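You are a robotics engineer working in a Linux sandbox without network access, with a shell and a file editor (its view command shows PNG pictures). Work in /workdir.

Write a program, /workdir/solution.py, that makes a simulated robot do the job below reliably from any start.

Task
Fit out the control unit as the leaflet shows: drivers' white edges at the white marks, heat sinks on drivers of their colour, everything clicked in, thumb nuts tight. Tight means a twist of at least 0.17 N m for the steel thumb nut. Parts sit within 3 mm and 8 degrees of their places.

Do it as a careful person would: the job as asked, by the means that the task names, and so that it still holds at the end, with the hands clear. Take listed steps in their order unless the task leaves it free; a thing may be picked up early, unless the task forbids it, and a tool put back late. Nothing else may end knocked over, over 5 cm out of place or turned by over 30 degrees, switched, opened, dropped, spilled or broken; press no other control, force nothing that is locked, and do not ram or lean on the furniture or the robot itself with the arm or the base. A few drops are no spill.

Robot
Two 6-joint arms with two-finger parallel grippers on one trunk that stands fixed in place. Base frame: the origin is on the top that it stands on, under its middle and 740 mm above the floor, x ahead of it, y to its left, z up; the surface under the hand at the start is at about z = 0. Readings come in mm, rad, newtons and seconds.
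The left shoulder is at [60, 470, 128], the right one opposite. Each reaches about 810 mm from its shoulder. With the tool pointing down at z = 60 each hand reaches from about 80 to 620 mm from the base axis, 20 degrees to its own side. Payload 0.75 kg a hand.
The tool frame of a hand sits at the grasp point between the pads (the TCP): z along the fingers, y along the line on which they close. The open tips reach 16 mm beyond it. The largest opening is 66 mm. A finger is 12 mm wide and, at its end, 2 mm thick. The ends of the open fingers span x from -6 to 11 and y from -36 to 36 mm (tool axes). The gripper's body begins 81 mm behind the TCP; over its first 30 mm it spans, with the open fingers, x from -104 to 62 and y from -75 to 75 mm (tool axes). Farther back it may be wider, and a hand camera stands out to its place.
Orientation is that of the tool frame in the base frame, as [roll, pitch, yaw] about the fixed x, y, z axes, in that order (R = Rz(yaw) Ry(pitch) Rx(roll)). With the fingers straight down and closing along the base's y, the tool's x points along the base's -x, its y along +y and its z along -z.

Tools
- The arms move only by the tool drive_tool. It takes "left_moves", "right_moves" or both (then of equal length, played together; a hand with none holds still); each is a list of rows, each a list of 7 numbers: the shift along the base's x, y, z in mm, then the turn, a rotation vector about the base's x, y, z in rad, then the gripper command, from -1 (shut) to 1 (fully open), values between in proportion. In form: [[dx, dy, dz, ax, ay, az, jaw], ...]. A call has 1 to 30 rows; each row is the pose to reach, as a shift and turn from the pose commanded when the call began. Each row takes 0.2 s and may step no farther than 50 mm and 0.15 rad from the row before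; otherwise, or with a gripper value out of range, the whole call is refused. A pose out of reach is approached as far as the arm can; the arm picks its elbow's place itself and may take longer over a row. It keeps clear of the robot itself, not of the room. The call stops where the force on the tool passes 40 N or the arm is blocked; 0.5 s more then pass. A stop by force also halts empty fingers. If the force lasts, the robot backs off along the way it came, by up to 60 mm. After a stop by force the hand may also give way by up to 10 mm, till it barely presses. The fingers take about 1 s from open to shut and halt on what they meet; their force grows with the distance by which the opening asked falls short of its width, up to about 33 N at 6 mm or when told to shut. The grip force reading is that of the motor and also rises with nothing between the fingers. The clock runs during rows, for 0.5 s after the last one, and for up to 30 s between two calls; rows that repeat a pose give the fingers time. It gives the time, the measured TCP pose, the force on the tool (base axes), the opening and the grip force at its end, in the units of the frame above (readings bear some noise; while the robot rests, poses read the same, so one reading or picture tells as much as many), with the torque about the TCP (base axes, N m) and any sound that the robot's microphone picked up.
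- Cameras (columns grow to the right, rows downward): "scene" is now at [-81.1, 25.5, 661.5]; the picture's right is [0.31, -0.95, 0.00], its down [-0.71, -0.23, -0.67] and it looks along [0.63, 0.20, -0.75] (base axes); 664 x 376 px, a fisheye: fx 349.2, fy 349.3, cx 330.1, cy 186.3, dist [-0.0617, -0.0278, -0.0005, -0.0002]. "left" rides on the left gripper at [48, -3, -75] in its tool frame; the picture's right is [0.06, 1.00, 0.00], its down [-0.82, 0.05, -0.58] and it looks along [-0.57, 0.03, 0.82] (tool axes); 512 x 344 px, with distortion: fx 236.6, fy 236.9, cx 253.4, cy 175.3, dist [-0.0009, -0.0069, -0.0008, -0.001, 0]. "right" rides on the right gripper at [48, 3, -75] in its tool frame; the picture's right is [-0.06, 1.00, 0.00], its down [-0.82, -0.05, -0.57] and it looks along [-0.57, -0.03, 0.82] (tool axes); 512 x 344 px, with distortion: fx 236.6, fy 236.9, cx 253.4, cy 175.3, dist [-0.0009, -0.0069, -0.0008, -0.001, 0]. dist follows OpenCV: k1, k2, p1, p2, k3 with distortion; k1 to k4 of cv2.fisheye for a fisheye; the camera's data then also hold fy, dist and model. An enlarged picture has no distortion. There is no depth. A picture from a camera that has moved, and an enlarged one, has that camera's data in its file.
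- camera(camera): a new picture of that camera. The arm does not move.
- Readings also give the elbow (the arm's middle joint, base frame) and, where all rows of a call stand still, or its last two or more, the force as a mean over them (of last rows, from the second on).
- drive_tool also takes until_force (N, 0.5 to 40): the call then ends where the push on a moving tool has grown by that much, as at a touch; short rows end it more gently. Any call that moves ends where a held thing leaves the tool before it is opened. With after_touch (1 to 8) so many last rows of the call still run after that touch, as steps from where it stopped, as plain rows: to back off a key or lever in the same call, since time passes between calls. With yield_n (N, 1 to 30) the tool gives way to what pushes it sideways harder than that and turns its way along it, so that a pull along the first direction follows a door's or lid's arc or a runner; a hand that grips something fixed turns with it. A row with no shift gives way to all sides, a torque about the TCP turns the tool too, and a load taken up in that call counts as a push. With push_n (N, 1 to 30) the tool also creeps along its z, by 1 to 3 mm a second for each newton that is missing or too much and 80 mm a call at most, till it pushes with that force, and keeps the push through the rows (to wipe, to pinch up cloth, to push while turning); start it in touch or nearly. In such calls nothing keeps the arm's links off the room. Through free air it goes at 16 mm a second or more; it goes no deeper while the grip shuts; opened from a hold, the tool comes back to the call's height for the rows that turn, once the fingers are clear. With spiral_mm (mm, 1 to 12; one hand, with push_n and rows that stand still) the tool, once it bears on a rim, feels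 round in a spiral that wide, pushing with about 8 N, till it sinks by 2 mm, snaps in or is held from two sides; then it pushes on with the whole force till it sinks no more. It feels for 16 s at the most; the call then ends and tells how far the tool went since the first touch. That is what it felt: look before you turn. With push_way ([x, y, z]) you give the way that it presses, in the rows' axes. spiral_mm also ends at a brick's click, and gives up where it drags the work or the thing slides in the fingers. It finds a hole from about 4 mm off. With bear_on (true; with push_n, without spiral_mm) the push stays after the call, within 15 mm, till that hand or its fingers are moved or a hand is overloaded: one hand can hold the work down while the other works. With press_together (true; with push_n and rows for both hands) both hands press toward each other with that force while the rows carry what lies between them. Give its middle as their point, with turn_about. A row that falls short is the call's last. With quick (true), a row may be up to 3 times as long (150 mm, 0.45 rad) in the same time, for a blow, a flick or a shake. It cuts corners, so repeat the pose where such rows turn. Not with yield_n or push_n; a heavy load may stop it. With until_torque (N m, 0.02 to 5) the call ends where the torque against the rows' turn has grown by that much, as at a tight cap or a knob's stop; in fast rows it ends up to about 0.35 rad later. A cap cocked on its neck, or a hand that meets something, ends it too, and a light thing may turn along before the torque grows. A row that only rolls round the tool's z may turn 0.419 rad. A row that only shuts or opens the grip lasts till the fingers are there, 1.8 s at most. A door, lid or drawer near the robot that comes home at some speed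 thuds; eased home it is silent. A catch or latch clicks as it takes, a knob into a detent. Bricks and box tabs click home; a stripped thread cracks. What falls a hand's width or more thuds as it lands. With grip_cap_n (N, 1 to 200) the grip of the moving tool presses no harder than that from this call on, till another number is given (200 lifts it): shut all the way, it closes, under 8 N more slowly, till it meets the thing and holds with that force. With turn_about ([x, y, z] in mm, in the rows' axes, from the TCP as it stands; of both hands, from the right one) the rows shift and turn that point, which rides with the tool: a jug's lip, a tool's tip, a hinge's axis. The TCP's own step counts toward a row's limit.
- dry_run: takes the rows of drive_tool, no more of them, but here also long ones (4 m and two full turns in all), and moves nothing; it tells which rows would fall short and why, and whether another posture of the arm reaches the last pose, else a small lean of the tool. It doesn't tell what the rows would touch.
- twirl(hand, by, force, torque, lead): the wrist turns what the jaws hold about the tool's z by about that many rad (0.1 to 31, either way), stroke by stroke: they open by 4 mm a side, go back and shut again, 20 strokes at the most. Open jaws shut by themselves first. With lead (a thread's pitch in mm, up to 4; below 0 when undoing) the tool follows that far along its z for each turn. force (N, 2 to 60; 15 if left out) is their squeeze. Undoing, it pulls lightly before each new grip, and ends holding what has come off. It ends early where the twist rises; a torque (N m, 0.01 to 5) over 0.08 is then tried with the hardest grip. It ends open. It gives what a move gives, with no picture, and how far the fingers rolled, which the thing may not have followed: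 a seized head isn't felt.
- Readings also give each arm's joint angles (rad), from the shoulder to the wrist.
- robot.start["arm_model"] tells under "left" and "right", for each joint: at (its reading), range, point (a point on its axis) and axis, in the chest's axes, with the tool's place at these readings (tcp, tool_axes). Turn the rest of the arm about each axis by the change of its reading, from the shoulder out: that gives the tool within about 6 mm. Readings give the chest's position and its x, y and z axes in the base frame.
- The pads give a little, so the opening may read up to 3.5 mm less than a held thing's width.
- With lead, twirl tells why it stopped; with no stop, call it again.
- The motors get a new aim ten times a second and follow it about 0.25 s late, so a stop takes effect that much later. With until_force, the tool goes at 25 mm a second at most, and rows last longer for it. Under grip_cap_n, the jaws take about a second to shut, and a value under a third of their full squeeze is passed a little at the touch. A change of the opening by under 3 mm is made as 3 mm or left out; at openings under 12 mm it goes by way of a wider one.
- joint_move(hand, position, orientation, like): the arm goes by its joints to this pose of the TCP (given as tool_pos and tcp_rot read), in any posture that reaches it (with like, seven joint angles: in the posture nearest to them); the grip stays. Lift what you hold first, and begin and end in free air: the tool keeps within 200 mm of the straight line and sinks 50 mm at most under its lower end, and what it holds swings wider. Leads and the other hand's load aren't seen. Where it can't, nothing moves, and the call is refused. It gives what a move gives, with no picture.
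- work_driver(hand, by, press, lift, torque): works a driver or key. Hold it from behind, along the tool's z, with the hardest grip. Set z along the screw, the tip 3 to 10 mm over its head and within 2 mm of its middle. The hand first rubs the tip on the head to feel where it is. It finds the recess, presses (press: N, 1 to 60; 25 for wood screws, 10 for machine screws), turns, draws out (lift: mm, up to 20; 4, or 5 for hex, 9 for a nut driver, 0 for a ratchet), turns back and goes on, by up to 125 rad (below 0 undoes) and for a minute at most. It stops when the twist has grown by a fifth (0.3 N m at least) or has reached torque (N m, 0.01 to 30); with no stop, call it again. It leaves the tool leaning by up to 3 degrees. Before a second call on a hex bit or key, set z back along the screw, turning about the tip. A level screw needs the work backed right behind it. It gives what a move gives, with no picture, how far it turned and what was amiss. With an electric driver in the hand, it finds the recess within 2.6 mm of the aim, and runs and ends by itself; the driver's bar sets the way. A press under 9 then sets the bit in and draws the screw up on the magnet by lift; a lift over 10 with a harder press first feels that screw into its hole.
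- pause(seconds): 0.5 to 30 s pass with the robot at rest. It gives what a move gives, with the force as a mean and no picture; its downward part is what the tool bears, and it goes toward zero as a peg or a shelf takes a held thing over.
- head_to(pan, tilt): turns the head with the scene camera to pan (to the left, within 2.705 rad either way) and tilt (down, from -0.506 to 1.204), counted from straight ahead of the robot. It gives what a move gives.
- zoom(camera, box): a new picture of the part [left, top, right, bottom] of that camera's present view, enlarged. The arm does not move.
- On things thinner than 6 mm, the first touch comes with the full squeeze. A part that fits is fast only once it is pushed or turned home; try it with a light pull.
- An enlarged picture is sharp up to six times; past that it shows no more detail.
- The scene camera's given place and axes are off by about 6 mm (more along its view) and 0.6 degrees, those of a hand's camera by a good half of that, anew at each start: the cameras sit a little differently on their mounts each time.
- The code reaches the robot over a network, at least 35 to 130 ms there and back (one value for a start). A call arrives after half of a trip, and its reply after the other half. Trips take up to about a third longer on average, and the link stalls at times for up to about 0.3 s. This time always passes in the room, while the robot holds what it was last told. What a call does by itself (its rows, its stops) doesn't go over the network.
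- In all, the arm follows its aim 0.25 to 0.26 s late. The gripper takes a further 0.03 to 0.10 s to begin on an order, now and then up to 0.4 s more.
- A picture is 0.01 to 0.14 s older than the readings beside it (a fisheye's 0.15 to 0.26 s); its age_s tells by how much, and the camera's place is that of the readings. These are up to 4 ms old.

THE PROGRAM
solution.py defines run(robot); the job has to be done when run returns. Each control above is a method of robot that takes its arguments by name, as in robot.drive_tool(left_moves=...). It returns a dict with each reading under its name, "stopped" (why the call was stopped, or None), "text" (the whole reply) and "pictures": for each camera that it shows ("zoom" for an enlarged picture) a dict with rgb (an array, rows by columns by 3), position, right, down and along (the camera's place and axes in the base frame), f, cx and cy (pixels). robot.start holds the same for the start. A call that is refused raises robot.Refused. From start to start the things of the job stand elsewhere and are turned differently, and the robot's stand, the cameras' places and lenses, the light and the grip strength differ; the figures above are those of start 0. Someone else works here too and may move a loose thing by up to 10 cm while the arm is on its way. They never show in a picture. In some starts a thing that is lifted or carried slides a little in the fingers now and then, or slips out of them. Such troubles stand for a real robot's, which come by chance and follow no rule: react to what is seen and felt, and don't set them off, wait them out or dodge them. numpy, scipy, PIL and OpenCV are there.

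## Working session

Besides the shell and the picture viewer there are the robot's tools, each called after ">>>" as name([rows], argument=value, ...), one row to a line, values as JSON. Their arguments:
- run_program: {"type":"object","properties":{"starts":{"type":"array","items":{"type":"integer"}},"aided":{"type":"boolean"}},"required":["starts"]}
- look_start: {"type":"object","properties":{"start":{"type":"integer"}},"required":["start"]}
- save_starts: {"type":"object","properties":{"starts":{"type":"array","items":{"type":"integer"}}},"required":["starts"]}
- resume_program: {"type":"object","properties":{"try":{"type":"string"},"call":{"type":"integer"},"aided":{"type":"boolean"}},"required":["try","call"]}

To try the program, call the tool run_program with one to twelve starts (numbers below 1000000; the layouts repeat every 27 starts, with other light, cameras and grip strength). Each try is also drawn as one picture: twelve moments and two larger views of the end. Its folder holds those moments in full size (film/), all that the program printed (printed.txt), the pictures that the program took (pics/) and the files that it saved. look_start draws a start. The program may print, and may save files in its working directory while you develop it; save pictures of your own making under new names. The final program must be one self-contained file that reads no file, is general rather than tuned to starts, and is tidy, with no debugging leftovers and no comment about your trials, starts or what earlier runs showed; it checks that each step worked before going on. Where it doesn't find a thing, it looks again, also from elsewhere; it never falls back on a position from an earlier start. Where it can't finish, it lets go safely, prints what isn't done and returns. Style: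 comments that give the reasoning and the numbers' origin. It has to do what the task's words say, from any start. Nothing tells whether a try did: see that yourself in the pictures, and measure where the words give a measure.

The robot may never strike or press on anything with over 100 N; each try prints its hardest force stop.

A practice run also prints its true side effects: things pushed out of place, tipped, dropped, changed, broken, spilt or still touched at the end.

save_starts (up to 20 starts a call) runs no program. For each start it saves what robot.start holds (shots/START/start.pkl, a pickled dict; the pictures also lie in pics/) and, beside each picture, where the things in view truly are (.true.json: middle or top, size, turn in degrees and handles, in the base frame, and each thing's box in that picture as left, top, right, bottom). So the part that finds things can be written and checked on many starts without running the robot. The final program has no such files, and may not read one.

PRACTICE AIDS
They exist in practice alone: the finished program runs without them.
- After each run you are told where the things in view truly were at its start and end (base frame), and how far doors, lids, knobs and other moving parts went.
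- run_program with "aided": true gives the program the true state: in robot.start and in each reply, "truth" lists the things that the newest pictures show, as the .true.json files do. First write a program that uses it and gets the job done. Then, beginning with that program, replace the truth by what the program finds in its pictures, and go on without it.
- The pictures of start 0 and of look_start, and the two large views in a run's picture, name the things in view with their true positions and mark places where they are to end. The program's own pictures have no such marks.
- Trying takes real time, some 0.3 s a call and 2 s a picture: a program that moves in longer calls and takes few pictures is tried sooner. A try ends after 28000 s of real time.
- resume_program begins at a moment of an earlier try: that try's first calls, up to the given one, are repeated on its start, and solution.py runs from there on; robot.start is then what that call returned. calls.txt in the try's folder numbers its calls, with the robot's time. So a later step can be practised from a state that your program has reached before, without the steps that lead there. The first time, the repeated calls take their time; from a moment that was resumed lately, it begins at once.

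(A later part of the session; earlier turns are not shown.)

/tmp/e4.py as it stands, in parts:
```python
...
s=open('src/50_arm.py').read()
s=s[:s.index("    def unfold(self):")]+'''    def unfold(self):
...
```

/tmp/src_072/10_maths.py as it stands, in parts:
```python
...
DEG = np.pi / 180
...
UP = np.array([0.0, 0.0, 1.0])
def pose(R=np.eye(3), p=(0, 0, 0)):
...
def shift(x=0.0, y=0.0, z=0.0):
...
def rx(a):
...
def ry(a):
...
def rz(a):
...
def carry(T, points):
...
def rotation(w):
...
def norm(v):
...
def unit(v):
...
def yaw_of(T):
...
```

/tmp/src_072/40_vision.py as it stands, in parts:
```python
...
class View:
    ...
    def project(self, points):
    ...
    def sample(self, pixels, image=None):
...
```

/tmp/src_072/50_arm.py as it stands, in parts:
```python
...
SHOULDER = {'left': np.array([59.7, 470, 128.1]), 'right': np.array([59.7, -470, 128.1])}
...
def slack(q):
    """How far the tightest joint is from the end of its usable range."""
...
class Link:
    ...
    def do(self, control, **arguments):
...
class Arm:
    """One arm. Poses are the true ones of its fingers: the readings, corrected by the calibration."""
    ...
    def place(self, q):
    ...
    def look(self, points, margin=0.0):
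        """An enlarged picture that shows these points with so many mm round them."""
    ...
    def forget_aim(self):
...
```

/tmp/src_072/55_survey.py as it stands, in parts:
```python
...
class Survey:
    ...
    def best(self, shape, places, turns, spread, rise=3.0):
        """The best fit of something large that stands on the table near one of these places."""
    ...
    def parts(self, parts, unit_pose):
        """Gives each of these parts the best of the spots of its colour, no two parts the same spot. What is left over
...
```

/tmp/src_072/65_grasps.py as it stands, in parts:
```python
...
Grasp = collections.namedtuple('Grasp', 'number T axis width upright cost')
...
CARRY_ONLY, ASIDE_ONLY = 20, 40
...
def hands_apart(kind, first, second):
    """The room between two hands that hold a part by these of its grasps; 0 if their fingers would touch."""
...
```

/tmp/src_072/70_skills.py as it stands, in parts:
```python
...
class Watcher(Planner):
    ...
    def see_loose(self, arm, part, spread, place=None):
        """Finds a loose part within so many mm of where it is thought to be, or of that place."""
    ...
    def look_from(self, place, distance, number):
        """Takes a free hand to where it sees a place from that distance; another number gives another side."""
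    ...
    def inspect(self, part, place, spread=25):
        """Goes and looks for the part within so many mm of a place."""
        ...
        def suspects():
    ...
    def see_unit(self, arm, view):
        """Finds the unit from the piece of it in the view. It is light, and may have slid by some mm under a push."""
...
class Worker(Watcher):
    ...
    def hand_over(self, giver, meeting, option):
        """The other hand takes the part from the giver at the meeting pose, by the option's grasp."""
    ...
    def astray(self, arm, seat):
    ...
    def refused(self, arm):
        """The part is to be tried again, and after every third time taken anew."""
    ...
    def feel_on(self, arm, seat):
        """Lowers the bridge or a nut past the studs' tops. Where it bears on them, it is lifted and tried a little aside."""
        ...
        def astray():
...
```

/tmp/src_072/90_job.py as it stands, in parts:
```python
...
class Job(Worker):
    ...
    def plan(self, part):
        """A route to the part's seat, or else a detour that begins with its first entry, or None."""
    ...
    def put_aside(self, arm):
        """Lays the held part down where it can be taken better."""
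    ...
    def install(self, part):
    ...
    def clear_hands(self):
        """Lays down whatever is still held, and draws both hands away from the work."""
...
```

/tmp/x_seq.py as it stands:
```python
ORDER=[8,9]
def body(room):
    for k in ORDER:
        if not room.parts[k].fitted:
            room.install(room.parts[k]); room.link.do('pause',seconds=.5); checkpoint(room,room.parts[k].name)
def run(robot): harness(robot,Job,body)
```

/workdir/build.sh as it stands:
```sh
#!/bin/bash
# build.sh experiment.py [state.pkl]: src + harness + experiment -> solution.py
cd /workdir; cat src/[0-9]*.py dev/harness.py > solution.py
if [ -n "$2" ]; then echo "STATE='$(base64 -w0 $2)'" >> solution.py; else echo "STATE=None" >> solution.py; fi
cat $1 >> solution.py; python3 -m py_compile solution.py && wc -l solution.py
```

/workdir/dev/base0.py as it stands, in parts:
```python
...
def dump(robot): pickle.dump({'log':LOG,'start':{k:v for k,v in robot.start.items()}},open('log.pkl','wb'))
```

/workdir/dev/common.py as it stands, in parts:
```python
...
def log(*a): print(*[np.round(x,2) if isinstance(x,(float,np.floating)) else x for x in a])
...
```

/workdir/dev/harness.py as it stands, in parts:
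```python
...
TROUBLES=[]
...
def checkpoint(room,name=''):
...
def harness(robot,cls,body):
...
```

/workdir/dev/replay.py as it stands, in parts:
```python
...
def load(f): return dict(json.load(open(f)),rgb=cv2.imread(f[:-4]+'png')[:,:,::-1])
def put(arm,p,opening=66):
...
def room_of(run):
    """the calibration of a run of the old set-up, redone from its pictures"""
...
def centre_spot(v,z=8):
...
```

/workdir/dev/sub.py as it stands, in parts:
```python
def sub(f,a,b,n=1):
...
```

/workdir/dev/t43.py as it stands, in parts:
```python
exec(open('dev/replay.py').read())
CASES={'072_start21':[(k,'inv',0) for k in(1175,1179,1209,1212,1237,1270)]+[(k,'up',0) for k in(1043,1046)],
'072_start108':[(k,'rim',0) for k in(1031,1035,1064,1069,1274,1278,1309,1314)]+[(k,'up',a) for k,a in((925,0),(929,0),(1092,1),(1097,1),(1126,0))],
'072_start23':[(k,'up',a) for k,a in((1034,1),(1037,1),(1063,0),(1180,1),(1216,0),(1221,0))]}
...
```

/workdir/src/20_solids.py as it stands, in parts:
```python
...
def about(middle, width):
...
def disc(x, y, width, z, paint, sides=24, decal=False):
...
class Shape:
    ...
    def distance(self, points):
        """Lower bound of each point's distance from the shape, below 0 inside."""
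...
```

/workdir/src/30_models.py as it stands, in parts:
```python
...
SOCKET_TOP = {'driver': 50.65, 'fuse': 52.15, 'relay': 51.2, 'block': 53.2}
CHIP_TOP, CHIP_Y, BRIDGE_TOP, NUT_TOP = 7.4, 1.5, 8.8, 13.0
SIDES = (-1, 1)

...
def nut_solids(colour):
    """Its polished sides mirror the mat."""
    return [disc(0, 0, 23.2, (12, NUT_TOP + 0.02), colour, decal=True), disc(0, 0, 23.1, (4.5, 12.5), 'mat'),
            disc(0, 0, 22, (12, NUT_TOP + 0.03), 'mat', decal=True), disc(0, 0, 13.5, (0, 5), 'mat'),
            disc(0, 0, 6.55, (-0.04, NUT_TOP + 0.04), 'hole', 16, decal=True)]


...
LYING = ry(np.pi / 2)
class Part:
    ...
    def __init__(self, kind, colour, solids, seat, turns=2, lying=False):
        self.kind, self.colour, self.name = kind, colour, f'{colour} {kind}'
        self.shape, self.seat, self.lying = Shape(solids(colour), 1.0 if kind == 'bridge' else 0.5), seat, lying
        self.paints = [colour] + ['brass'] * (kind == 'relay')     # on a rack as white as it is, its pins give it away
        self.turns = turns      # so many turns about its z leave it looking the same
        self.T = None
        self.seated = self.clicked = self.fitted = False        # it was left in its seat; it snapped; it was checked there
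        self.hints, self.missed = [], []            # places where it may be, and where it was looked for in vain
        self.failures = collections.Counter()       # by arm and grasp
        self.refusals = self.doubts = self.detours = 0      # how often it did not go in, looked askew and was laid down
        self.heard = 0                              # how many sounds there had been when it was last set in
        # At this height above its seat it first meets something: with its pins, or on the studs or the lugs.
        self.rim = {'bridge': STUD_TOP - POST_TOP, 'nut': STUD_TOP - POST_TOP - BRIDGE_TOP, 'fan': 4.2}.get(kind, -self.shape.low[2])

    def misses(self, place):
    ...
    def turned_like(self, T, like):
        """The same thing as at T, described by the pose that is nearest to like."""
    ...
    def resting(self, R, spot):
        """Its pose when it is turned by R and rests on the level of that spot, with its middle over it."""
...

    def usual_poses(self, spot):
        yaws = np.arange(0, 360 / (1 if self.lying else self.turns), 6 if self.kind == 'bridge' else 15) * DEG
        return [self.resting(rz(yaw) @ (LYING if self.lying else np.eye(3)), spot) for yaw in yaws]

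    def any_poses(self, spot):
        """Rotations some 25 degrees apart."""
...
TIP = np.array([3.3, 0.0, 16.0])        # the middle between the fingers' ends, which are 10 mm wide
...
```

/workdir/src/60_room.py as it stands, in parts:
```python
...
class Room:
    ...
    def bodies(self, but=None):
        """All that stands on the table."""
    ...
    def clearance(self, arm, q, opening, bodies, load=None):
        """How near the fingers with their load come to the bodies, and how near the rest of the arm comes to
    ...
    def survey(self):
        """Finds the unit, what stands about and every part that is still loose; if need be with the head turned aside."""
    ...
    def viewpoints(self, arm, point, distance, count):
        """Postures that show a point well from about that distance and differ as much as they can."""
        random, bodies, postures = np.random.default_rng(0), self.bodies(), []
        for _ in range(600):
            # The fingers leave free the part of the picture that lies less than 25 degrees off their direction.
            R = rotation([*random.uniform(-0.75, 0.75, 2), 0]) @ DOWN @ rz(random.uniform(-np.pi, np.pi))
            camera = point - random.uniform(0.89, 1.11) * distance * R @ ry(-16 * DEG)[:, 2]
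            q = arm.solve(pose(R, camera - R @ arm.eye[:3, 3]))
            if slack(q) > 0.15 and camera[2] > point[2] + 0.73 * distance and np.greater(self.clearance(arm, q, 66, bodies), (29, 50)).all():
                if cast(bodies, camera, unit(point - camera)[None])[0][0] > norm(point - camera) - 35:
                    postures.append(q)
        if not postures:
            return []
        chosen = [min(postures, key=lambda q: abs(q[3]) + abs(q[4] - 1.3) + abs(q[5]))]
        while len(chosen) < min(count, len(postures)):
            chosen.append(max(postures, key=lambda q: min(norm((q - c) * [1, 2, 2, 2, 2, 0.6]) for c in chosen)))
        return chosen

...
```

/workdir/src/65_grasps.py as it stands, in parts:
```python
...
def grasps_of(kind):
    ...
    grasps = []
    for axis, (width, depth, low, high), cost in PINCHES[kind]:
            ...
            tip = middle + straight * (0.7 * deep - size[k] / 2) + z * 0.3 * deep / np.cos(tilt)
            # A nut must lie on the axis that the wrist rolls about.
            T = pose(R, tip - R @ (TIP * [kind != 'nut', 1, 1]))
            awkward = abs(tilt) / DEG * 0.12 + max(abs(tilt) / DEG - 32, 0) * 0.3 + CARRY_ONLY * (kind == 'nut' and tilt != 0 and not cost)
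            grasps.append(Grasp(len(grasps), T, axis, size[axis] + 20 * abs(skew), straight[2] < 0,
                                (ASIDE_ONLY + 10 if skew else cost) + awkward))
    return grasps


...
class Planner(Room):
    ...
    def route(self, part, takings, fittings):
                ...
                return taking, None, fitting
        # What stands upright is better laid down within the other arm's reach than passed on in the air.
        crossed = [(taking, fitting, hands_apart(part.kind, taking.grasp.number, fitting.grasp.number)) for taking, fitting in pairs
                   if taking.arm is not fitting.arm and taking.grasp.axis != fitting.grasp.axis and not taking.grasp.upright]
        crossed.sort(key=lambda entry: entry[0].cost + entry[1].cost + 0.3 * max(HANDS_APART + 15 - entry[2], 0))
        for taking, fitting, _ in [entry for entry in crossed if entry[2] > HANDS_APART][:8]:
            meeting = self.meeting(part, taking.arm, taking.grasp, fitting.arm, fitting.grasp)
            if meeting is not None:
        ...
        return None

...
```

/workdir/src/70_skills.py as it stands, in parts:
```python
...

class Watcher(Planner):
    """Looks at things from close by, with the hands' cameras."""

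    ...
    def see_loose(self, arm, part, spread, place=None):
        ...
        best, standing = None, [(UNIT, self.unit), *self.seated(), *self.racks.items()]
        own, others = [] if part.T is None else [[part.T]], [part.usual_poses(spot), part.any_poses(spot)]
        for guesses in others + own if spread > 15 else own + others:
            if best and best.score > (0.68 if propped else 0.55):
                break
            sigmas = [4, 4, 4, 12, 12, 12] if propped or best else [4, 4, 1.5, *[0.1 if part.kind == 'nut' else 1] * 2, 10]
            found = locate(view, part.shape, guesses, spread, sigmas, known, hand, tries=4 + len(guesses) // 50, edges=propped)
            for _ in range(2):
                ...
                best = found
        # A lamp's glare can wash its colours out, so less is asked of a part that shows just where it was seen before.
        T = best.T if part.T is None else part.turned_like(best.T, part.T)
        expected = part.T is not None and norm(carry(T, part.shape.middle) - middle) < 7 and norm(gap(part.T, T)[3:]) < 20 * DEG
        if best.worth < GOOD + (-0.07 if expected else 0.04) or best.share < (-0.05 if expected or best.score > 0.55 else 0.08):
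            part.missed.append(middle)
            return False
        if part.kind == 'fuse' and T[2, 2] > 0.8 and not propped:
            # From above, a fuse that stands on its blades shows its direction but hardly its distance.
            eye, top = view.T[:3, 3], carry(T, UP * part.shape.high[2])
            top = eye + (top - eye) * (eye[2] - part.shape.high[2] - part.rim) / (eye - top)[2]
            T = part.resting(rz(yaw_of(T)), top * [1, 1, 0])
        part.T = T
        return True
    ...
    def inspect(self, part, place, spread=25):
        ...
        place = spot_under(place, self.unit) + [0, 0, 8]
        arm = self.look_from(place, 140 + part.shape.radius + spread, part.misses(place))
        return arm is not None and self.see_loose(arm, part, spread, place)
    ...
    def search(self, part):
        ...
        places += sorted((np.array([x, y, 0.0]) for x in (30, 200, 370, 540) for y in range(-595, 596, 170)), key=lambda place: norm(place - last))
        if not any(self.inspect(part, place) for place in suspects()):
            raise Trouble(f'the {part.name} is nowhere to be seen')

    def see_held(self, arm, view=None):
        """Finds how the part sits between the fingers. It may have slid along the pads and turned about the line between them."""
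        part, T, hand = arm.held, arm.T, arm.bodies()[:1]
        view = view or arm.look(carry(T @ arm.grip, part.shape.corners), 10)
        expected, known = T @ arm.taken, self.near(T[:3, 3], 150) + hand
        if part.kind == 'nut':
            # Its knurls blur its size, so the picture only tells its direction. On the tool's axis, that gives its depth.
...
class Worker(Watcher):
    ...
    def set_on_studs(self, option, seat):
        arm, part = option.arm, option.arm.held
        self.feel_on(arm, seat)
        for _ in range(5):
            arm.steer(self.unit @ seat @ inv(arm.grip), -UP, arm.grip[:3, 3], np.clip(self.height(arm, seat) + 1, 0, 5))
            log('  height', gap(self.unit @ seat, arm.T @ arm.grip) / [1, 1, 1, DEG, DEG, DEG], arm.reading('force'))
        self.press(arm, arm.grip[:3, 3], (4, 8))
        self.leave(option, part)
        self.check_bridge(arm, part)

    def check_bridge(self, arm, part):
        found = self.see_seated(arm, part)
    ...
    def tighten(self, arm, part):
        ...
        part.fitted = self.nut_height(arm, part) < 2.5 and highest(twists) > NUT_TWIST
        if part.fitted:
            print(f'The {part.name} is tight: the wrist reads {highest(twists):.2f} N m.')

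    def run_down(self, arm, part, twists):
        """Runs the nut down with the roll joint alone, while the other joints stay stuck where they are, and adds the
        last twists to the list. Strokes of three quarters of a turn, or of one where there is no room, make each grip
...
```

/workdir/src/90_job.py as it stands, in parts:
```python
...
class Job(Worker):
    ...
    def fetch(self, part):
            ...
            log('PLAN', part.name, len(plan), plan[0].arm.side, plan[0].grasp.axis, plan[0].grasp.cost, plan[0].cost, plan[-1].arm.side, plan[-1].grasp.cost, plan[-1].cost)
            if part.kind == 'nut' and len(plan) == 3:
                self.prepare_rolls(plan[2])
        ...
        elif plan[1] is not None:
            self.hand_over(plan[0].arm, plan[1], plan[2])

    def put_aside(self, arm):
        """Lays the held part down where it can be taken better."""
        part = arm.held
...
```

View /workdir/m.png

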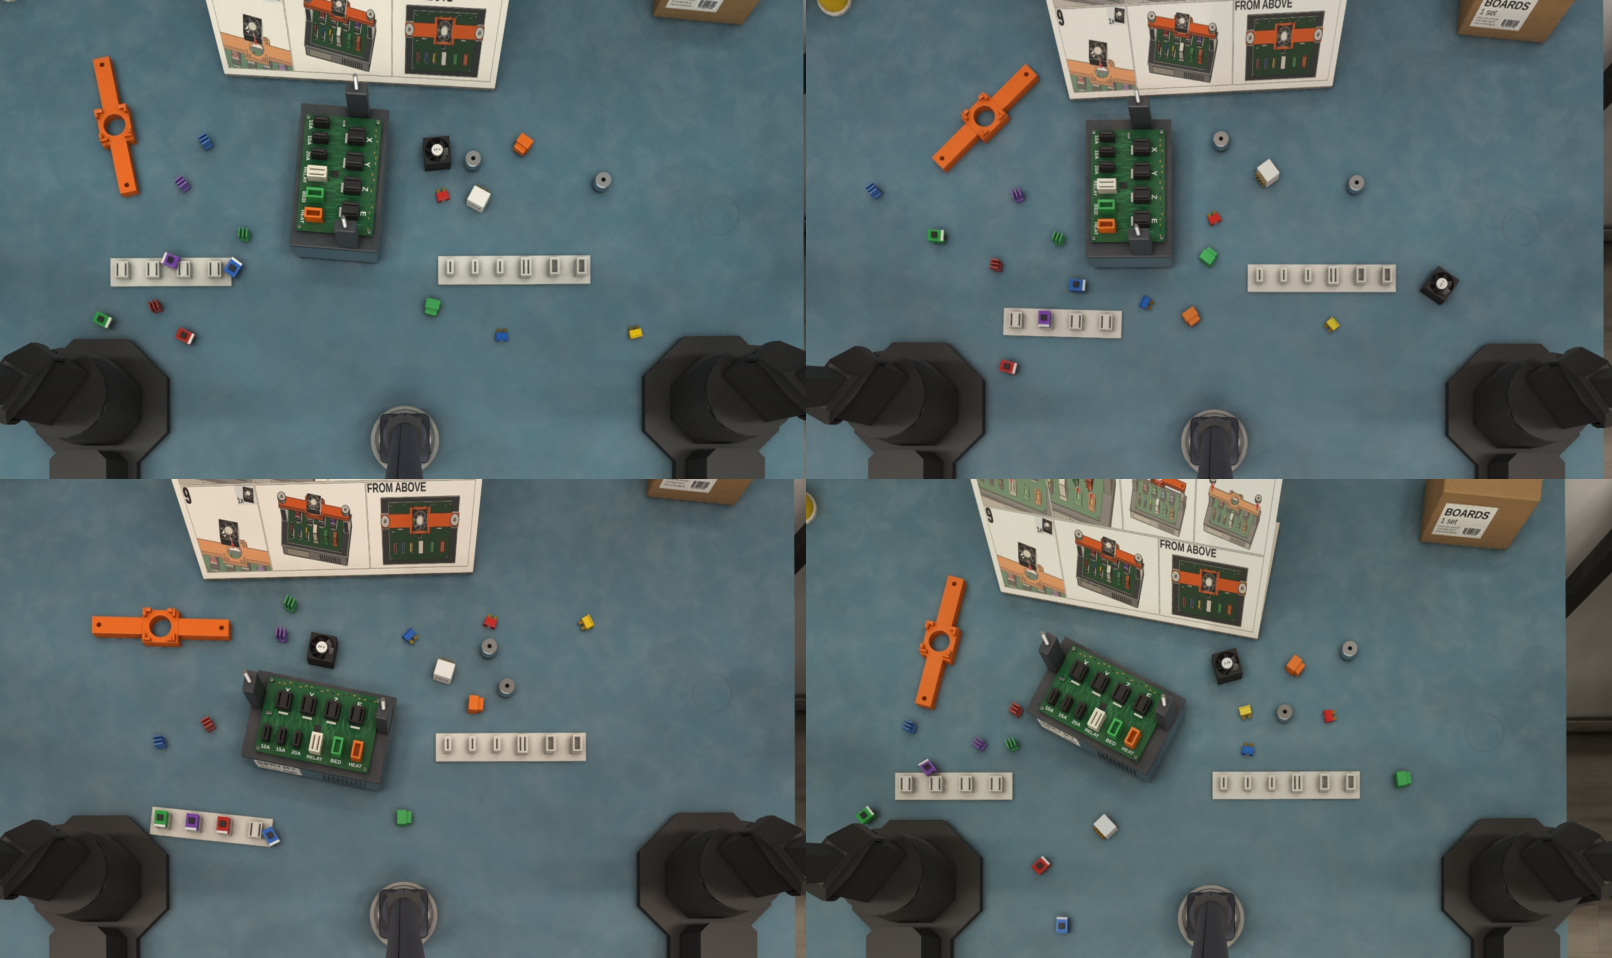

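```bash
cd /workdir && python3 - <<'E'
exec(open('dev/sub.py').read())
# models
sub('30', "CHIP_TOP, CHIP_Y, BRIDGE_TOP, NUT_TOP = 7.4, 1.5, 8.8, 13.0\n",
 "CHIP_TOP, CHIP_Y, BRIDGE_TOP, NUT_TOP, COLLAR = 7.4, 1.5, 8.8, 13.0, 4.5\n")
sub('30', "disc(0, 0, 23.1, (4.5, 12.5), 'mat')", "disc(0, 0, 23.1, (COLLAR, 12.5), 'mat')")
sub('30', """    def usual_poses(self, spot):
        yaws = np.arange(0, 360 / (1 if self.lying else self.turns), 6 if self.kind == 'bridge' else 15) * DEG
        return [self.resting(rz(yaw) @ (LYING if self.lying else np.eye(3)), spot) for yaw in yaws]
""", """    def usual_poses(self, spot, toppled=False):
        lying = self.lying or toppled
        yaws = np.arange(0, 360 / (1 if lying else self.turns), 6 if self.kind == 'bridge' else 15) * DEG
        return [self.resting(rz(yaw) @ (LYING if lying else np.eye(3)), spot) for yaw in yaws]
""")
sub('30', "        self.refusals = self.doubts = self.detours = 0      # how often it did not go in, looked askew and was laid down\n",
 "        self.refusals = self.doubts = self.detours = 0      # how often it did not go in, looked askew and was laid down\n        self.searches = 0                           # how often the whole table was searched for it in vain\n")
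# grasps
sub('65', """            # A nut must lie on the axis that the wrist rolls about.
            T = pose(R, tip - R @ (TIP * [kind != 'nut', 1, 1]))
            awkward = abs(tilt) / DEG * 0.12 + max(abs(tilt) / DEG - 32, 0) * 0.3 + CARRY_ONLY * (kind == 'nut' and tilt != 0 and not cost)
            grasps.append(Grasp(len(grasps), T, axis, size[axis] + 20 * abs(skew), straight[2] < 0,
                                (ASIDE_ONLY + 10 if skew else cost) + awkward))
""", """            awkward, upright = abs(tilt) / DEG * 0.12 + max(abs(tilt) / DEG - 32, 0) * 0.3, straight[2] < 0
            if kind == 'nut' and axis < 2 and upright:
                # A nut must lie on the axis that the wrist rolls about.
                tip, awkward = tip + TIP[0] * R[:, 0], awkward + CARRY_ONLY * (tilt != 0)
            elif kind == 'nut' and axis < 2:
                # One that has toppled would squeeze out, unless the tips pass the middle of its head.
                tip, awkward = UP * (COLLAR + NUT_TOP) / 2 + z * (2.5 if z[2] > 0.5 else 5.25), awkward + CARRY_ONLY
            grasps.append(Grasp(len(grasps), pose(R, tip - R @ TIP), axis, size[axis] + 20 * abs(skew), upright,
                                (ASIDE_ONLY + 10 if skew else cost) + awkward))
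""")
sub('65', """        # What stands upright is better laid down within the other arm's reach than passed on in the air.
        crossed = [(taking, fitting, hands_apart(part.kind, taking.grasp.number, fitting.grasp.number)) for taking, fitting in pairs
                   if taking.arm is not fitting.arm and taking.grasp.axis != fitting.grasp.axis and not taking.grasp.upright]
""", """        # What stands upright is better laid down within the other arm's reach than passed on in the air.
        # So is a nut on its rim, which one hand can set upright.
        crossed = [(taking, fitting, hands_apart(part.kind, taking.grasp.number, fitting.grasp.number)) for taking, fitting in pairs
                   if taking.arm is not fitting.arm and taking.grasp.axis != fitting.grasp.axis and not taking.grasp.upright
                   and (part.kind != 'nut' or taking.T[2, 2] < -0.5)]
""")
# room
sub('60', """            if slack(q) > 0.15 and camera[2] > point[2] + 0.73 * distance and np.greater(self.clearance(arm, q, 66, bodies), (29, 50)).all():
""", """            # At that height the fingers pass over what else may stand about, such as a carton or a mug.
            high = camera[2] > point[2] + 0.73 * distance and carry(arm.place(q), TIP)[2] > 105
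            if high and slack(q) > 0.15 and np.greater(self.clearance(arm, q, 66, bodies), (29, 50)).all():
""")
# skills
sub('70', '''class Watcher(Planner):''', '''def collar_up(view, T):
    """Either way up, a nut at T has the same outline. But its top is smooth (the log of its brightness bends by 0.05
    at most along a radius), while its collar casts a dark ring (0.33 and more)."""
    points = np.array([[rz(k * np.pi / 36) @ (radius, 0, NUT_TOP) for radius in np.arange(4.2, 9.6, 0.3)] for k in range(72)])
    grey = np.log(view.sample(view.project(carry(T, points))).mean(2).reshape(24, 3, -1).mean(1) + 10)
    return np.median(np.abs(grey[:, :-4] - 2 * grey[:, 2:-2] + grey[:, 4:]).max(1)) > 0.15


def grounded(view, part, T, R, point):
    """The pose of a part that rests on the table, turned by R, and shows that point of it where it does at T."""
    level, eye, seen = part.resting(R, np.zeros(3)), view.origin, carry(T, point)
    return shift(*(eye + (seen - eye) * (eye - carry(level, point))[2] / (eye - seen)[2] - carry(level, point))) @ level


class Watcher(Planner):''')
sub('70', """        own, others = [] if part.T is None else [[part.T]], [part.usual_poses(spot), part.any_poses(spot)]
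""", """        nut, own = part.kind == 'nut', [] if part.T is None else [[part.T]]
        others = [part.usual_poses(spot), *[part.usual_poses(spot, toppled=True)] * nut, part.any_poses(spot)]
""")
sub('70', """            sigmas = [4, 4, 4, 12, 12, 12] if propped or best else [4, 4, 1.5, *[0.1 if part.kind == 'nut' else 1] * 2, 10]
""", """            # A nut's round edges would fit any lean, so it is first held to the ways in which it can rest.
            level = not propped and (best is None or (nut and guesses is not others[-1]))
            sigmas = [4, 4, 1.5, *[0.1 if nut else 1] * 2, 10] if level else [4, 4, 4, 12, 12, 12]
""")
sub('70', """        # A lamp's glare can wash its colours out, so less is asked of a part that shows just where it was seen before.
        T = best.T if part.T is None else part.turned_like(best.T, part.T)
""", """        T = best.T
        if nut and abs(T[2, 2]) > 0.9:
            over = shift(z=COLLAR + NUT_TOP) @ pose(ry(np.pi))
            T = T @ over if T[2, 2] < 0 else T
            T = T @ over if collar_up(view, T) else T
        # A lamp's glare can wash its colours out, so less is asked of a part that shows just where it was seen before.
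        T = T if part.T is None else part.turned_like(T, part.T)
""")
sub('70', """        if part.kind == 'fuse' and T[2, 2] > 0.8 and not propped:
            # From above, a fuse that stands on its blades shows its direction but hardly its distance.
            eye, top = view.T[:3, 3], carry(T, UP * part.shape.high[2])
            top = eye + (top - eye) * (eye[2] - part.shape.high[2] - part.rim) / (eye - top)[2]
            T = part.resting(rz(yaw_of(T)), top * [1, 1, 0])
""", """        # From above, a fuse that stands on its blades or a nut on its top shows its direction but hardly its distance.
        if part.kind == 'fuse' and T[2, 2] > 0.8 and not propped:
            T = grounded(view, part, T, rz(yaw_of(T)), UP * part.shape.high[2])
        if nut and T[2, 2] < -0.9 and not propped:
            T = grounded(view, part, T, rz(yaw_of(T)) @ rx(np.pi), UP * COLLAR)
""")
sub('70', "self.look_from(place, 140 + part.shape.radius + spread, part.misses(place))", "self.look_from(place, 170 + part.shape.radius + spread, part.misses(place))")
sub('70', """        if not any(self.inspect(part, place) for place in suspects()):
""", """        if not any(self.inspect(part, place) for place in suspects()):
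            part.searches += 1
""")
sub('70', """        part, T, hand = arm.held, arm.T, arm.bodies()[:1]
        view = view or""", """        part, T, hand = arm.held, arm.T, arm.bodies()[:1]
        if part.kind == 'nut' and arm.taken[2, 2] > -0.95:
            return      # held at a slant or from below, it is only carried
        view = view or""")
sub('70', """        self.feel_on(arm, seat)
        arm.held, part.seated = None, True
""", """        self.feel_on(arm, seat)
        if part.refusals < 4:
            # It also sinks if it has shoved the light unit aside, and would then fall when the fingers open.
            self.see_unit(arm, arm.look(carry(self.unit @ seat, UP * part.rim), 45))
            log('  on stud', self.astray(arm, seat))
            if self.astray(arm, seat) > 4.5:
                self.refused(arm)
        arm.held, part.seated = None, True
""")
# job
sub('90', "if part.kind == 'nut' and len(plan) == 3:", "if part.kind == 'nut' and plan[1] is None:")
sub('90', """            self.hand_over(plan[0].arm, plan[1], plan[2])
""", """            self.hand_over(plan[0].arm, plan[1], plan[2])
            if part.kind == 'nut':
                self.put_aside(plan[2].arm)     # only on the table can it be centred
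""")
sub('90', """            if part.fitted:
                return
        raise mishap""", """            if part.fitted:
                return
            if part.searches == 2:
                break
        raise mishap""")
E
cat src/10_maths.py | sed -n 1,89p | grep -n "def yaw_of" -A3; cat dev/common.py | head -30; cat dev/x_seq.py
```

```text
83:def yaw_of(T):
84-    return np.arctan2(T[1, 0], T[0, 0])
85-
86-
import pickle,glob,sys,time,json
for _f in sorted(glob.glob('/workdir/src/[0-9]*.py')): exec(compile(open(_f).read(),_f,'exec'))
def log(*a): print(*[np.round(x,2) if isinstance(x,(float,np.floating)) else x for x in a])
np.set_printoptions(precision=3,suppress=True,linewidth=170)
def camT(d): 
    R=np.array([d['right'],d['down'],d['along']]).T
    U,_,V=np.linalg.svd(R); return pose(U@V,d['position'])
def draw(view,bodies,up=2,gain=1.3,others=()):
    im=cv2.resize(np.clip(view.rgb*gain,0,255).astype('u1')[:,:,::-1],None,fx=up,fy=up,interpolation=cv2.INTER_CUBIC)
    im=np.ascontiguousarray(im)
    for i,(sh,T) in enumerate(bodies):
        o=Outline(view,sh,T,[b for j,b in enumerate(bodies) if j!=i]+list(others),most=3000)
        if not len(o.points): continue
        at,off,st=o.match(view,T,2.5)
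        for p,f,s,c in zip(at,off,st,o.crease):
            col=(0,255,0) if abs(f)<1 and s>0.3 else ((255,0,255) if not c else (255,200,0))
            cv2.circle(im,tuple(np.round((p+.5)*up-.5).astype(int).tolist()),1 if up>=2 else 0,col,-1)
    return im
def grid(ims,n,name='/workdir/m.png'):
    H=max(i.shape[0] for i in ims); W=max(i.shape[1] for i in ims)
    ims=[cv2.copyMakeBorder(i,0,H-i.shape[0],0,W-i.shape[1],0) for i in ims]
    while len(ims)%n: ims.append(np.zeros_like(ims[0]))
    cv2.imwrite(name,np.vstack([np.hstack(ims[i:i+n]) for i in range(0,len(ims),n)]))
def label(im,t):
    cv2.putText(im,t,(3,13),0,0.45,(0,0,0),3); cv2.putText(im,t,(3,13),0,0.45,(0,255,255),1); return im
def refine_dims(build,P,free,views,Ts,others=None,rounds=4,reach=(6,4,3,2.5),sig=2.0,verbose=True):
    """joint least squares over named dimensions and the views' poses"""
    P=dict(P); P0=dict(P); Ts=list(Ts)
    for rd in range(rounds):
        sh=build(P); rows=[]; nf=len(free); n=nf+6*len(views)
def body(room):
    for k in ORDER:
        if not room.parts[k].fitted:
            room.install(room.parts[k]); room.link.do('pause',seconds=.5); checkpoint(room,room.parts[k].name)
def run(robot): harness(robot,Job,body)
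```

```bash
cd /workdir && cat > dev/t45.py <<'E'
exec(open('dev/t43.py').read())
LOG=[]
def log(*a): LOG.append(a)
for run,cs in CASES.items():
    room,P=room_of(run); part=room.parts[15]
    for k,what,a in cs:
        arm=room.arms[a]; v=put(arm,load(P[k])); spot=centre_spot(v); part.T=None; LOG.clear(); t=time.time()
        ok=room.see_loose(arm,part,25,spot); T=part.T
        print(run[9:],k,what,ok,None if T is None else (round(T[2,2],2),carry(T,part.shape.middle).round(1),carry(T,part.shape.corners)[:,2].min().round(1)),[(l[2],round(l[3],2),round(l[4],2)) for l in LOG if l[0]=='  see'],end=' ')
        if ok:
            LOG.clear(); ok=room.see_loose(arm,part,4); T=part.T; print('| again',ok,round(T[2,2],2),[(l[2],round(l[3],2)) for l in LOG if l[0]=='  see'],round(time.time()-t,1))
        else: print()
E
python3 dev/t45.py
```

```text
21 1175 inv True (np.float64(-1.0), array([304.8,  -8.1,   6.5]), np.float64(-0.0)) [(2, np.float64(0.7), np.float64(0.49))] | again True -1.0 [(1, np.float64(0.76))] 0.3
21 1179 inv True (np.float64(-1.0), array([305.1,  -8.4,   6.5]), np.float64(-0.0)) [(2, np.float64(0.56), np.float64(0.45))] | again True -1.0 [(1, np.float64(0.56))] 0.3
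21 1209 inv True (np.float64(-1.0), array([170.7,   0.6,   6.5]), np.float64(-0.0)) [(2, np.float64(0.72), np.float64(0.58))] | again True -1.0 [(1, np.float64(0.75))] 0.2
21 1212 inv True (np.float64(-1.0), array([170.5,   0.7,   6.5]), np.float64(-0.0)) [(2, np.float64(0.58), np.float64(0.57))] | again True -1.0 [(1, np.float64(0.58))] 0.3
21 1237 inv True (np.float64(-1.0), array([168.5,  -0.9,   6.5]), np.float64(-0.0)) [(2, np.float64(0.58), np.float64(0.58))] | again True -1.0 [(1, np.float64(0.59))] 0.3
21 1270 inv True (np.float64(-1.0), array([169.6,  -0. ,   6.5]), np.float64(-0.0)) [(2, np.float64(0.71), np.float64(0.59))] | again True -1.0 [(1, np.float64(0.76))] 0.2
21 1043 up True (np.float64(1.0), array([170.9,  -0.4,   9.3]), np.float64(2.8)) [(2, np.float64(0.79), np.float64(0.59))] | again True 1.0 [(1, np.float64(0.79))] 0.2
21 1046 up True (np.float64(1.0), array([171. ,   0. ,  10.1]), np.float64(3.5)) [(2, np.float64(0.66), np.float64(0.58))] | again True 1.0 [(1, np.float64(0.66))] 0.3
108 1031 rim True (np.float64(0.08), array([396.1, 562.4,   5.4]), np.float64(-6.2)) [(2, np.float64(0.28), np.float64(-0.03)), (24, np.float64(0.43), np.float64(0.45)), (90, np.float64(0.57), np.float64(0.47))] | again True 0.08 [(1, np.float64(0.56))] 1.3
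108 1035 rim True (np.float64(0.11), array([395.7, 566.4,  11.7]), np.float64(0.0)) [(2, np.float64(0.24), np.float64(0.05)), (24, np.float64(0.55), np.float64(0.04)), (90, np.float64(0.63), np.float64(0.08))] | again True 0.11 [(1, np.float64(0.63))] 1.2
108 1064 rim True (np.float64(0.1), array([395.4, 565. ,   9.8]), np.float64(-1.8)) [(2, np.float64(0.31), np.float64(0.02)), (24, np.float64(0.47), np.float64(0.29)), (90, np.float64(0.69), np.float64(0.35))] | again True 0.1 [(1, np.float64(0.7))] 1.3
108 1069 rim True (np.float64(0.0), array([393.9, 563.9,  13.9]), np.float64(2.3)) [(2, np.float64(0.35), np.float64(-0.1)), (24, np.float64(0.55), np.float64(0.28))] | again True 0.0 [(1, np.float64(0.55))] 0.5
108 1274 rim True (np.float64(-0.0), array([395.2, 563.9,   4.9]), np.float64(-6.7)) [(2, np.float64(0.19), np.float64(-0.05)), (24, np.float64(0.52), np.float64(0.46)), (90, np.float64(0.48), np.float64(0.48))] | again True -0.0 [(1, np.float64(0.52)), (2, np.float64(0.27)), (24, np.float64(0.52)), (90, np.float64(0.55))] 2.5
108 1278 rim True (np.float64(-0.0), array([394.6, 565.5,  12.4]), np.float64(0.8)) [(2, np.float64(0.22), np.float64(0.07)), (24, np.float64(0.56), np.float64(0.06))] | again True -0.0 [(1, np.float64(0.56))] 0.4
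108 1309 rim True (np.float64(0.1), array([394.7, 565.1,   9.8]), np.float64(-1.9)) [(2, np.float64(0.35), np.float64(0.01)), (24, np.float64(0.49), np.float64(0.29)), (90, np.float64(0.72), np.float64(0.33))] | again True 0.1 [(1, np.float64(0.72))] 1.3
108 1314 rim True (np.float64(0.0), array([394.1, 564.3,  14.2]), np.float64(2.6)) [(2, np.float64(0.36), np.float64(-0.11)), (24, np.float64(0.54), np.float64(0.3)), (90, np.float64(0.53), np.float64(0.3))] | again True 0.0 [(1, np.float64(0.55)), (2, np.float64(0.36)), (24, np.float64(0.55)), (90, np.float64(0.53))] 2.5
108 925 up True (np.float64(1.0), array([168.1,   1.5,   8.4]), np.float64(1.9)) [(2, np.float64(0.75), np.float64(0.57))] | again True 1.0 [(1, np.float64(0.75))] 0.2
108 929 up True (np.float64(1.0), array([168.1,   1.9,   8.9]), np.float64(2.3)) [(2, np.float64(0.61), np.float64(0.57))] | again True 1.0 [(1, np.float64(0.61))] 0.3
108 1092 up True (np.float64(1.0), array([475.6, -20.6,   9.9]), np.float64(3.3)) [(2, np.float64(0.72), np.float64(0.55))] | again True 1.0 [(1, np.float64(0.72))] 0.2
108 1097 up True (np.float64(1.0), array([476.6, -18.7,   7.2]), np.float64(0.6)) [(2, np.float64(0.72), np.float64(0.48))] | again True 1.0 [(1, np.float64(0.71))] 0.3
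108 1126 up True (np.float64(1.0), array([167.7,   2.2,   8.9]), np.float64(2.3)) [(2, np.float64(0.64), np.float64(0.59))] | again True 1.0 [(1, np.float64(0.65))] 0.3
23 1034 up True (np.float64(1.0), array([ 357.1, -160.8,   10.2]), np.float64(3.7)) [(2, np.float64(0.74), np.float64(0.59))] | again True 1.0 [(1, np.float64(0.74))] 0.2
23 1037 up True (np.float64(1.0), array([ 356.9, -160.8,   10.6]), np.float64(4.1)) [(2, np.float64(0.65), np.float64(0.62))] | again True 1.0 [(1, np.float64(0.66))] 0.2
23 1063 up True (np.float64(1.0), array([118.8,  -0.5,   9.1]), np.float64(2.6)) [(2, np.float64(0.73), np.float64(0.47))] | again True 1.0 [(1, np.float64(0.73))] 0.2
23 1180 up True (np.float64(1.0), array([ 417.9, -133.2,   10.8]), np.float64(4.2)) [(2, np.float64(0.78), np.float64(0.6))] | again True 1.0 [(1, np.float64(0.78))] 0.2
23 1216 up True (np.float64(1.0), array([323.6, -62. ,   9.2]), np.float64(2.7)) [(2, np.float64(0.69), np.float64(0.65))] | again True 1.0 [(1, np.float64(0.71))] 0.2
23 1221 up True (np.float64(1.0), array([323.4, -63. ,   7. ]), np.float64(0.5)) [(2, np.float64(0.71), np.float64(0.4))] | again True 1.0 [(1, np.float64(0.71))] 0.2
```

```bash
cd /workdir && python3 - <<'E'
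exec(open('dev/sub.py').read())
sub('70', "or a nut on its top shows its direction", "or a toppled nut shows its direction")
sub('70', """        if nut and T[2, 2] < -0.9 and not propped:
            T = grounded(view, part, T, rz(yaw_of(T)) @ rx(np.pi), UP * COLLAR)
""", """        for axis in (-UP, unit(T[:3, 2] * [1, 1, 0])) if nut and not propped else ():
            if T[:3, 2] @ axis > np.cos(15 * DEG):
                T = grounded(view, part, T, rotation(np.cross(T[:3, 2], axis)) @ T[:3, :3], UP * NUT_HEAD)
""")
sub('70', "over = shift(z=COLLAR + NUT_TOP) @ pose(ry(np.pi))", "over = shift(z=2 * NUT_HEAD) @ pose(ry(np.pi))")
sub('65', "UP * (COLLAR + NUT_TOP) / 2 + z *", "UP * NUT_HEAD + z *")
sub('30', "CHIP_TOP, CHIP_Y, BRIDGE_TOP, NUT_TOP, COLLAR = 7.4, 1.5, 8.8, 13.0, 4.5\n", "CHIP_TOP, CHIP_Y, BRIDGE_TOP = 7.4, 1.5, 8.8\nNUT_HEAD, NUT_TOP = 8.75, 13.0      # the middle and the top of its head, which stands on a collar\n")
sub('30', "(COLLAR, 12.5)", "(4.5, 12.5)")
E
grep -n "def unit" -A4 src/10_maths.py
cat > dev/t46.py <<'E'
exec(open('dev/t43.py').read())
import base64
def log(*a): pass
Arm.allowed=lambda s,T,sp: norm(SHOULDER[s.side][:2]-carry(T,TIP)[:2])>190
for run,k,a in (('072_start21',1175,0),('072_start108',1274,0)):
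    room,P=room_of(run); part=room.parts[16]
    for p in room.parts[:16]: p.seated=p.fitted=True
    put(room.arms[1],load(P[sorted(P)[13]]))
    arm=room.arms[a]; v=put(arm,load(P[k])); room.see_loose(arm,part,25,centre_spot(v)); print(part.T.round(2))
    t=time.time(); plan=room.plan(part); print(run,time.time()-t, plan and len(plan))
    for o in plan or ():
        if isinstance(o,Option): print('  ',o.arm.side,o.cost,o.grasp.axis,o.grasp.cost,o.grasp.upright,'tool z',(o.T@o.grasp.T)[:3,2],'tip',carry(o.T@o.grasp.T,TIP),'part z',o.T[:3,2])
        else: print('  meeting',o)
E
python3 dev/t46.py; sed -n 1160,1176p runs/072_start21/calls.txt | tr '\n' ';'; echo; sed -n 1250,1276p runs/072_start108/calls.txt | tr '\n' ';'; cat runs/072_start108/printed.txt | head -14; cat dev/mkstate.py
```

```text
75:def unit(v):
76-    return v / (np.linalg.norm(v, axis=-1, keepdims=True) + 1e-12)
77-
78-
79-def wrap(a):
[[ -1.    -0.1   -0.   304.81]
 [ -0.1    1.    -0.    -8.17]
 [  0.    -0.    -1.    13.04]
 [  0.     0.     0.     1.  ]]
072_start21 1.87111496925354 3
   right 22.727212731447292 0 21.92 False tool z [ 0.114  0.251 -0.961] tip [305.092  -7.544   1.887] part z [-0. -0. -1.]
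  meeting [[  1.     -0.      0.    290.   ]
 [  0.      0.139   0.99   90.   ]
 [ -0.     -0.99    0.139 150.   ]
 [  0.      0.      0.      1.   ]]
   left 0.014459609185885425 1 0.0 True tool z [ 0.  0. -1.] tip [283.74   82.884  88.5  ] part z [0. 0. 1.]
[[  0.    -0.36   0.93 388.09]
 [ -0.     0.93   0.36 561.41]
 [ -1.    -0.    -0.    11.6 ]
 [  0.     0.     0.     1.  ]]
072_start108 22.90431571006775 2
   left 33.251405892410084 1 27.2 False tool z [-0.599 -0.234 -0.766] tip [393.098 563.364   7.578] part z [ 0.931  0.364 -0.   ]
   left 40.2421172695857 1 27.2 False tool z [ 0.479  0.598 -0.643] tip [172.513   3.14    5.415] part z [-0. -0.  1.]
1160 1914.4 s drive_tool;1161 1915.6 s drive_tool;1162 1918.2 s drive_tool;1163 1919.3 s drive_tool;1164 1920.5 s drive_tool;1165 1921.6 s drive_tool;1166 1922.4 s drive_tool;1167 1923.1 s drive_tool;1168 1924.1 s drive_tool;1169 1925.2 s drive_tool;1170 1927.6 s drive_tool;1171 1927.7 s zoom;1172 1930.5 s drive_tool;1173 1934.7 s drive_tool;1174 1935.7 s drive_tool;1175 1935.7 s zoom;1176 1937.0 s drive_tool;
1250 2193.4 s drive_tool;1251 2197.6 s drive_tool;1252 2199.4 s drive_tool;1253 2200.8 s drive_tool;1254 2202.1 s drive_tool;1255 2203.3 s drive_tool;1256 2206.1 s drive_tool;1257 2207.2 s drive_tool;1258 2208.0 s drive_tool;1259 2208.7 s drive_tool;1260 2209.5 s drive_tool;1261 2210.3 s drive_tool;1262 2211.3 s drive_tool;1263 2212.4 s drive_tool;1264 2215.0 s drive_tool;1265 2215.1 s zoom;1266 2217.1 s drive_tool;1267 2221.8 s drive_tool;1268 2224.5 s drive_tool;1269 2225.7 s drive_tool;1270 2225.7 s zoom;1271 2227.7 s drive_tool;1272 2231.8 s drive_tool;1273 2233.0 s drive_tool;1274 2233.1 s zoom;1275 2237.3 s drive_tool;1276 2241.2 s drive_tool;Amiss: the green driver is not where it was.
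Amiss: the fingers do not get round the red fuse.
Amiss: the fingers do not get round the red fuse.
Amiss: the unit is not where it was.
Amiss: the steel nut is not on its stud.
Amiss: the steel nut is not where it was.
Amiss: the steel nut is not where it was.
The steel nut is tight: the wrist reads 0.27 N m.
Amiss: the steel nut is not where it was.
Amiss: the steel nut is not where it was.
Amiss: the steel nut is nowhere to be seen.
Amiss: the steel nut is not where it was.
Amiss: the steel nut is nowhere to be seen.
Amiss: the steel nut is nowhere to be seen.
# mkstate.py run call -> /tmp/st.pkl : the state at a look, from the checkpoint before it and the recorded moves and views
exec(open('/workdir/dev/common.py').read())
run,call='/workdir/runs/'+sys.argv[1],int(sys.argv[2])
n=max(k for k in (int(f.split('_')[-1][:-4]) for f in glob.glob(run+'/state_*.pkl')) if k<=call)
d=pickle.load(open(f'{run}/state_{n}.pkl','rb')); D=pickle.load(open(run+'/dev.pkl','rb')); d['call']=call
v=[v for v in D['views'] if v['call']<=call][-1]; d['unit']=v['unit']
for a in d['arms']:
    m=[m for m in D['moves'] if m[0]<=call and m[1]==a['side']][-1]; a['aim'],a['lead']=m[2],m[4]; a['bias']=np.zeros(6); a['rests']=1
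    if v['side']==a['side'] and v['held'] is not None:
        a['held'],a['grip'],a['taken'],a['jaw']=v['held'],v['grip'],v['grip'],-1.0; d['parts'][v['held']]['T']=None
        a['grasp']=tuple(min((g for g in grasps_of(parts_in_order()[v['held']].kind) if g.cost<CARRY_ONLY),key=lambda g:norm(gap(g.T,inv(v['grip']))*[1,1,1,30,30,30])))
    elif v['side']==a['side']: a['jaw']=v['opening']/33-1
pickle.dump(d,open('/tmp/st.pkl','wb')); print(n,[(a['side'],a['held']) for a in d['arms']])
```

```bash
cd /workdir && cat > dev/mkold.py <<'E'
exec(open('dev/replay.py').read())
run,call=sys.argv[1],int(sys.argv[2]); room,P=room_of(run)
for p in room.parts[:16]: p.seated=p.fitted=True
d=dict(unit=room.unit,leaflet=room.leaflet,racks={},call=call,parts=[{k:v for k,v in p.__dict__.items() if k!='shape'} for p in room.parts],arms=[])
for a in room.arms:
    lens={k:v for k,v in load(f'runs/{run}/pics/000_{a.side}.json').items() if k!='rgb'}
    d['arms'].append(dict(side=a.side,base=a.base,offsets=a.offsets,flange=a.flange,sights=[],mount=a.mount,eye=a.eye,tint=a.tint,lens=lens,held=None,grasp=None,taken=None,grip=None,jaw=0.2,lead=np.zeros(6),aim=None))
pickle.dump(d,open(f'/tmp/st_{run}.pkl','wb'))
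E
cat > dev/x_old.py <<'E'
LIMIT[0]=400
def body(room):
    for a in room.arms: a.forget_aim(); a.jaw=a.opening/33-1
    room.survey()
    for p in room.parts[16:17]:
        room.install(p); room.link.do('pause',seconds=.5); checkpoint(room,p.name)
    room.clear_hands(); room.link.robot.camera(camera='scene')
    print('\n'*3+' '*1500); print('REPORT',[p.fitted for p in room.parts[15:]],TROUBLES)
def run(robot): harness(robot,Job,body)
E
python3 dev/mkold.py 072_start21 1171; python3 dev/mkold.py 072_start108 1265; ./build.sh dev/x_old.py /tmp/st_072_start21.pkl
```

```text
2695 solution.py
```

>>> resume_program(try="072_start21", call=1171, aided=false)

```text
start 21: the program ran to its end; ended at 2248 s after 175 calls; force stops 0; side effects: none; picture: runs/074_start21/film.png
truly, at the start (base frame, mm): control unit middle [388.0, 96.0, 47.0], turned 175.0 degrees; fan bridge middle [494.0, 449.0, 7.0], turned -168.0 degrees; red motor driver middle [166.0, 339.0, 7.0], turned -26.0 degrees; green motor driver middle [191.0, 467.0, 7.0], turned -25.0 degrees; blue motor driver middle [271.0, 265.0, 8.0], turned 57.0 degrees; purple motor driver middle [280.0, 358.0, 11.0], turned 158.0 degrees; red heat sink middle [213.0, 387.0, 7.0], turned 19.0 degrees; green heat sink middle [324.0, 248.0, 7.0], turned -6.0 degrees; blue heat sink middle [468.0, 308.0, 7.0], turned -58.0 degrees; purple heat sink middle [402.0, 344.0, 7.0], turned 128.0 degrees; red blade fuse middle [387.0, -59.0, 3.0], turned 15.0 degrees; blue blade fuse middle [169.0, -151.0, 3.0], turned 0.0 degrees; yellow blade fuse middle [172.0, -357.0, 3.0], turned 11.0 degrees; relay middle [378.0, -115.0, 7.0], turned -29.0 degrees; green terminal block middle [209.0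, -42.0, 6.0], turned 166.0 degrees; orange terminal block middle [459.0, -182.0, 6.0], turned 143.0 degrees
truly, at the end (base frame, mm): control unit middle [388.0, 97.0, 47.0], turned 175.0 degrees; fan bridge middle [386.0, 76.0, 82.0], turned 175.0 degrees; blue motor driver middle [369.0, 76.0, 52.0], turned 175.0 degrees; purple motor driver middle [333.0, 79.0, 52.0], turned 175.0 degrees; red heat sink middle [440.0, 69.0, 65.0], turned -5.0 degrees; green heat sink middle [404.0, 72.0, 65.0], turned -4.0 degrees; blue heat sink middle [369.0, 75.0, 65.0], turned -5.0 degrees; purple heat sink middle [333.0, 78.0, 65.0], turned 175.0 degrees; red blade fuse middle [461.0, 121.0, 56.0], turned -5.0 degrees; relay middle [387.0, 127.0, 61.0], turned -4.0 degrees; green terminal block middle [355.0, 130.0, 57.0], turned -4.0 degrees; orange terminal block middle [326.0, 132.0, 57.0], turned -4.0 degrees; steel thumb nut middle [481.0, 67.0, 91.0], turned -68.0 degrees; steel thumb nut middle [292.0, 82.0, 91.0], turned 71.0 degrees; square fan middle [446.0, -50.0, 8.0], turned -85.0 degrees; driver rack middle [269.0, 365.0, 6.0], turned -90.0 degrees
oke 8.27 [-0.02 -0.4 ] 2.21 22.7
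[1294]   stroke 7.89 [-0.37 -0.31] 2.2 22.7
[1301]   stroke 6.64 [ 0.86 -0.56] 2.21 22.7
[1308]   stroke 6.02 [ 0.43 -0.34] 2.21 22.7
[1316]   stroke 5.81 [ 0.55 -0.55] 2.21 22.7
[1324]   stroke 6.03 [ 0.65 -0.51] 2.2 22.7
[1331] STOPPED drive_tool stopped in row 14 (left hand): the torque grew by the amount asked; the commanded pose is now the measured one
[1336]   twists [0.2  0.25 0.2  0.18] 3.4
[1339]       rested [-0.3  -0.72 -4.41 -0.96 -0.9  17.58] 1 [0. 0. 0. 0. 0. 0.]
[1340]   unit 0.83 377 [ 0.55 -0.41 -0.31 -0.08  0.03  0.22] z -0.7
[1340]   nut height 0.7 [-0.1  -0.18  0.21  0.   -0.   -0.  ]
The steel nut is tight: the wrist reads 0.23 N m.
[1341] CHECKPOINT steel nut
[1343]       rested [ 0.05  0.87 -0.76  0.   -1.12  6.94] 2 [ 0.  0.  0. -0.  0.  0.]
[1344]       rested [-2.1  -0.77  0.83  0.    1.94 -0.11] 3 [0. 0. 0. 0. 0. 0.]
[1344]   travel left 1 20 30



                                                                                                                                                                                                                                                                                                                                                                                                                                                                                                                                                                                                                                                                                                                                                                                                                                                                                                                                                                                                                                                                                                                                                                                                                                                                                                                                                                                                                                                                                                                                                            
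REPORT [True, np.True_, False] []
[1346] END real 291.91 cpu 20.56 sim 2248.3
```

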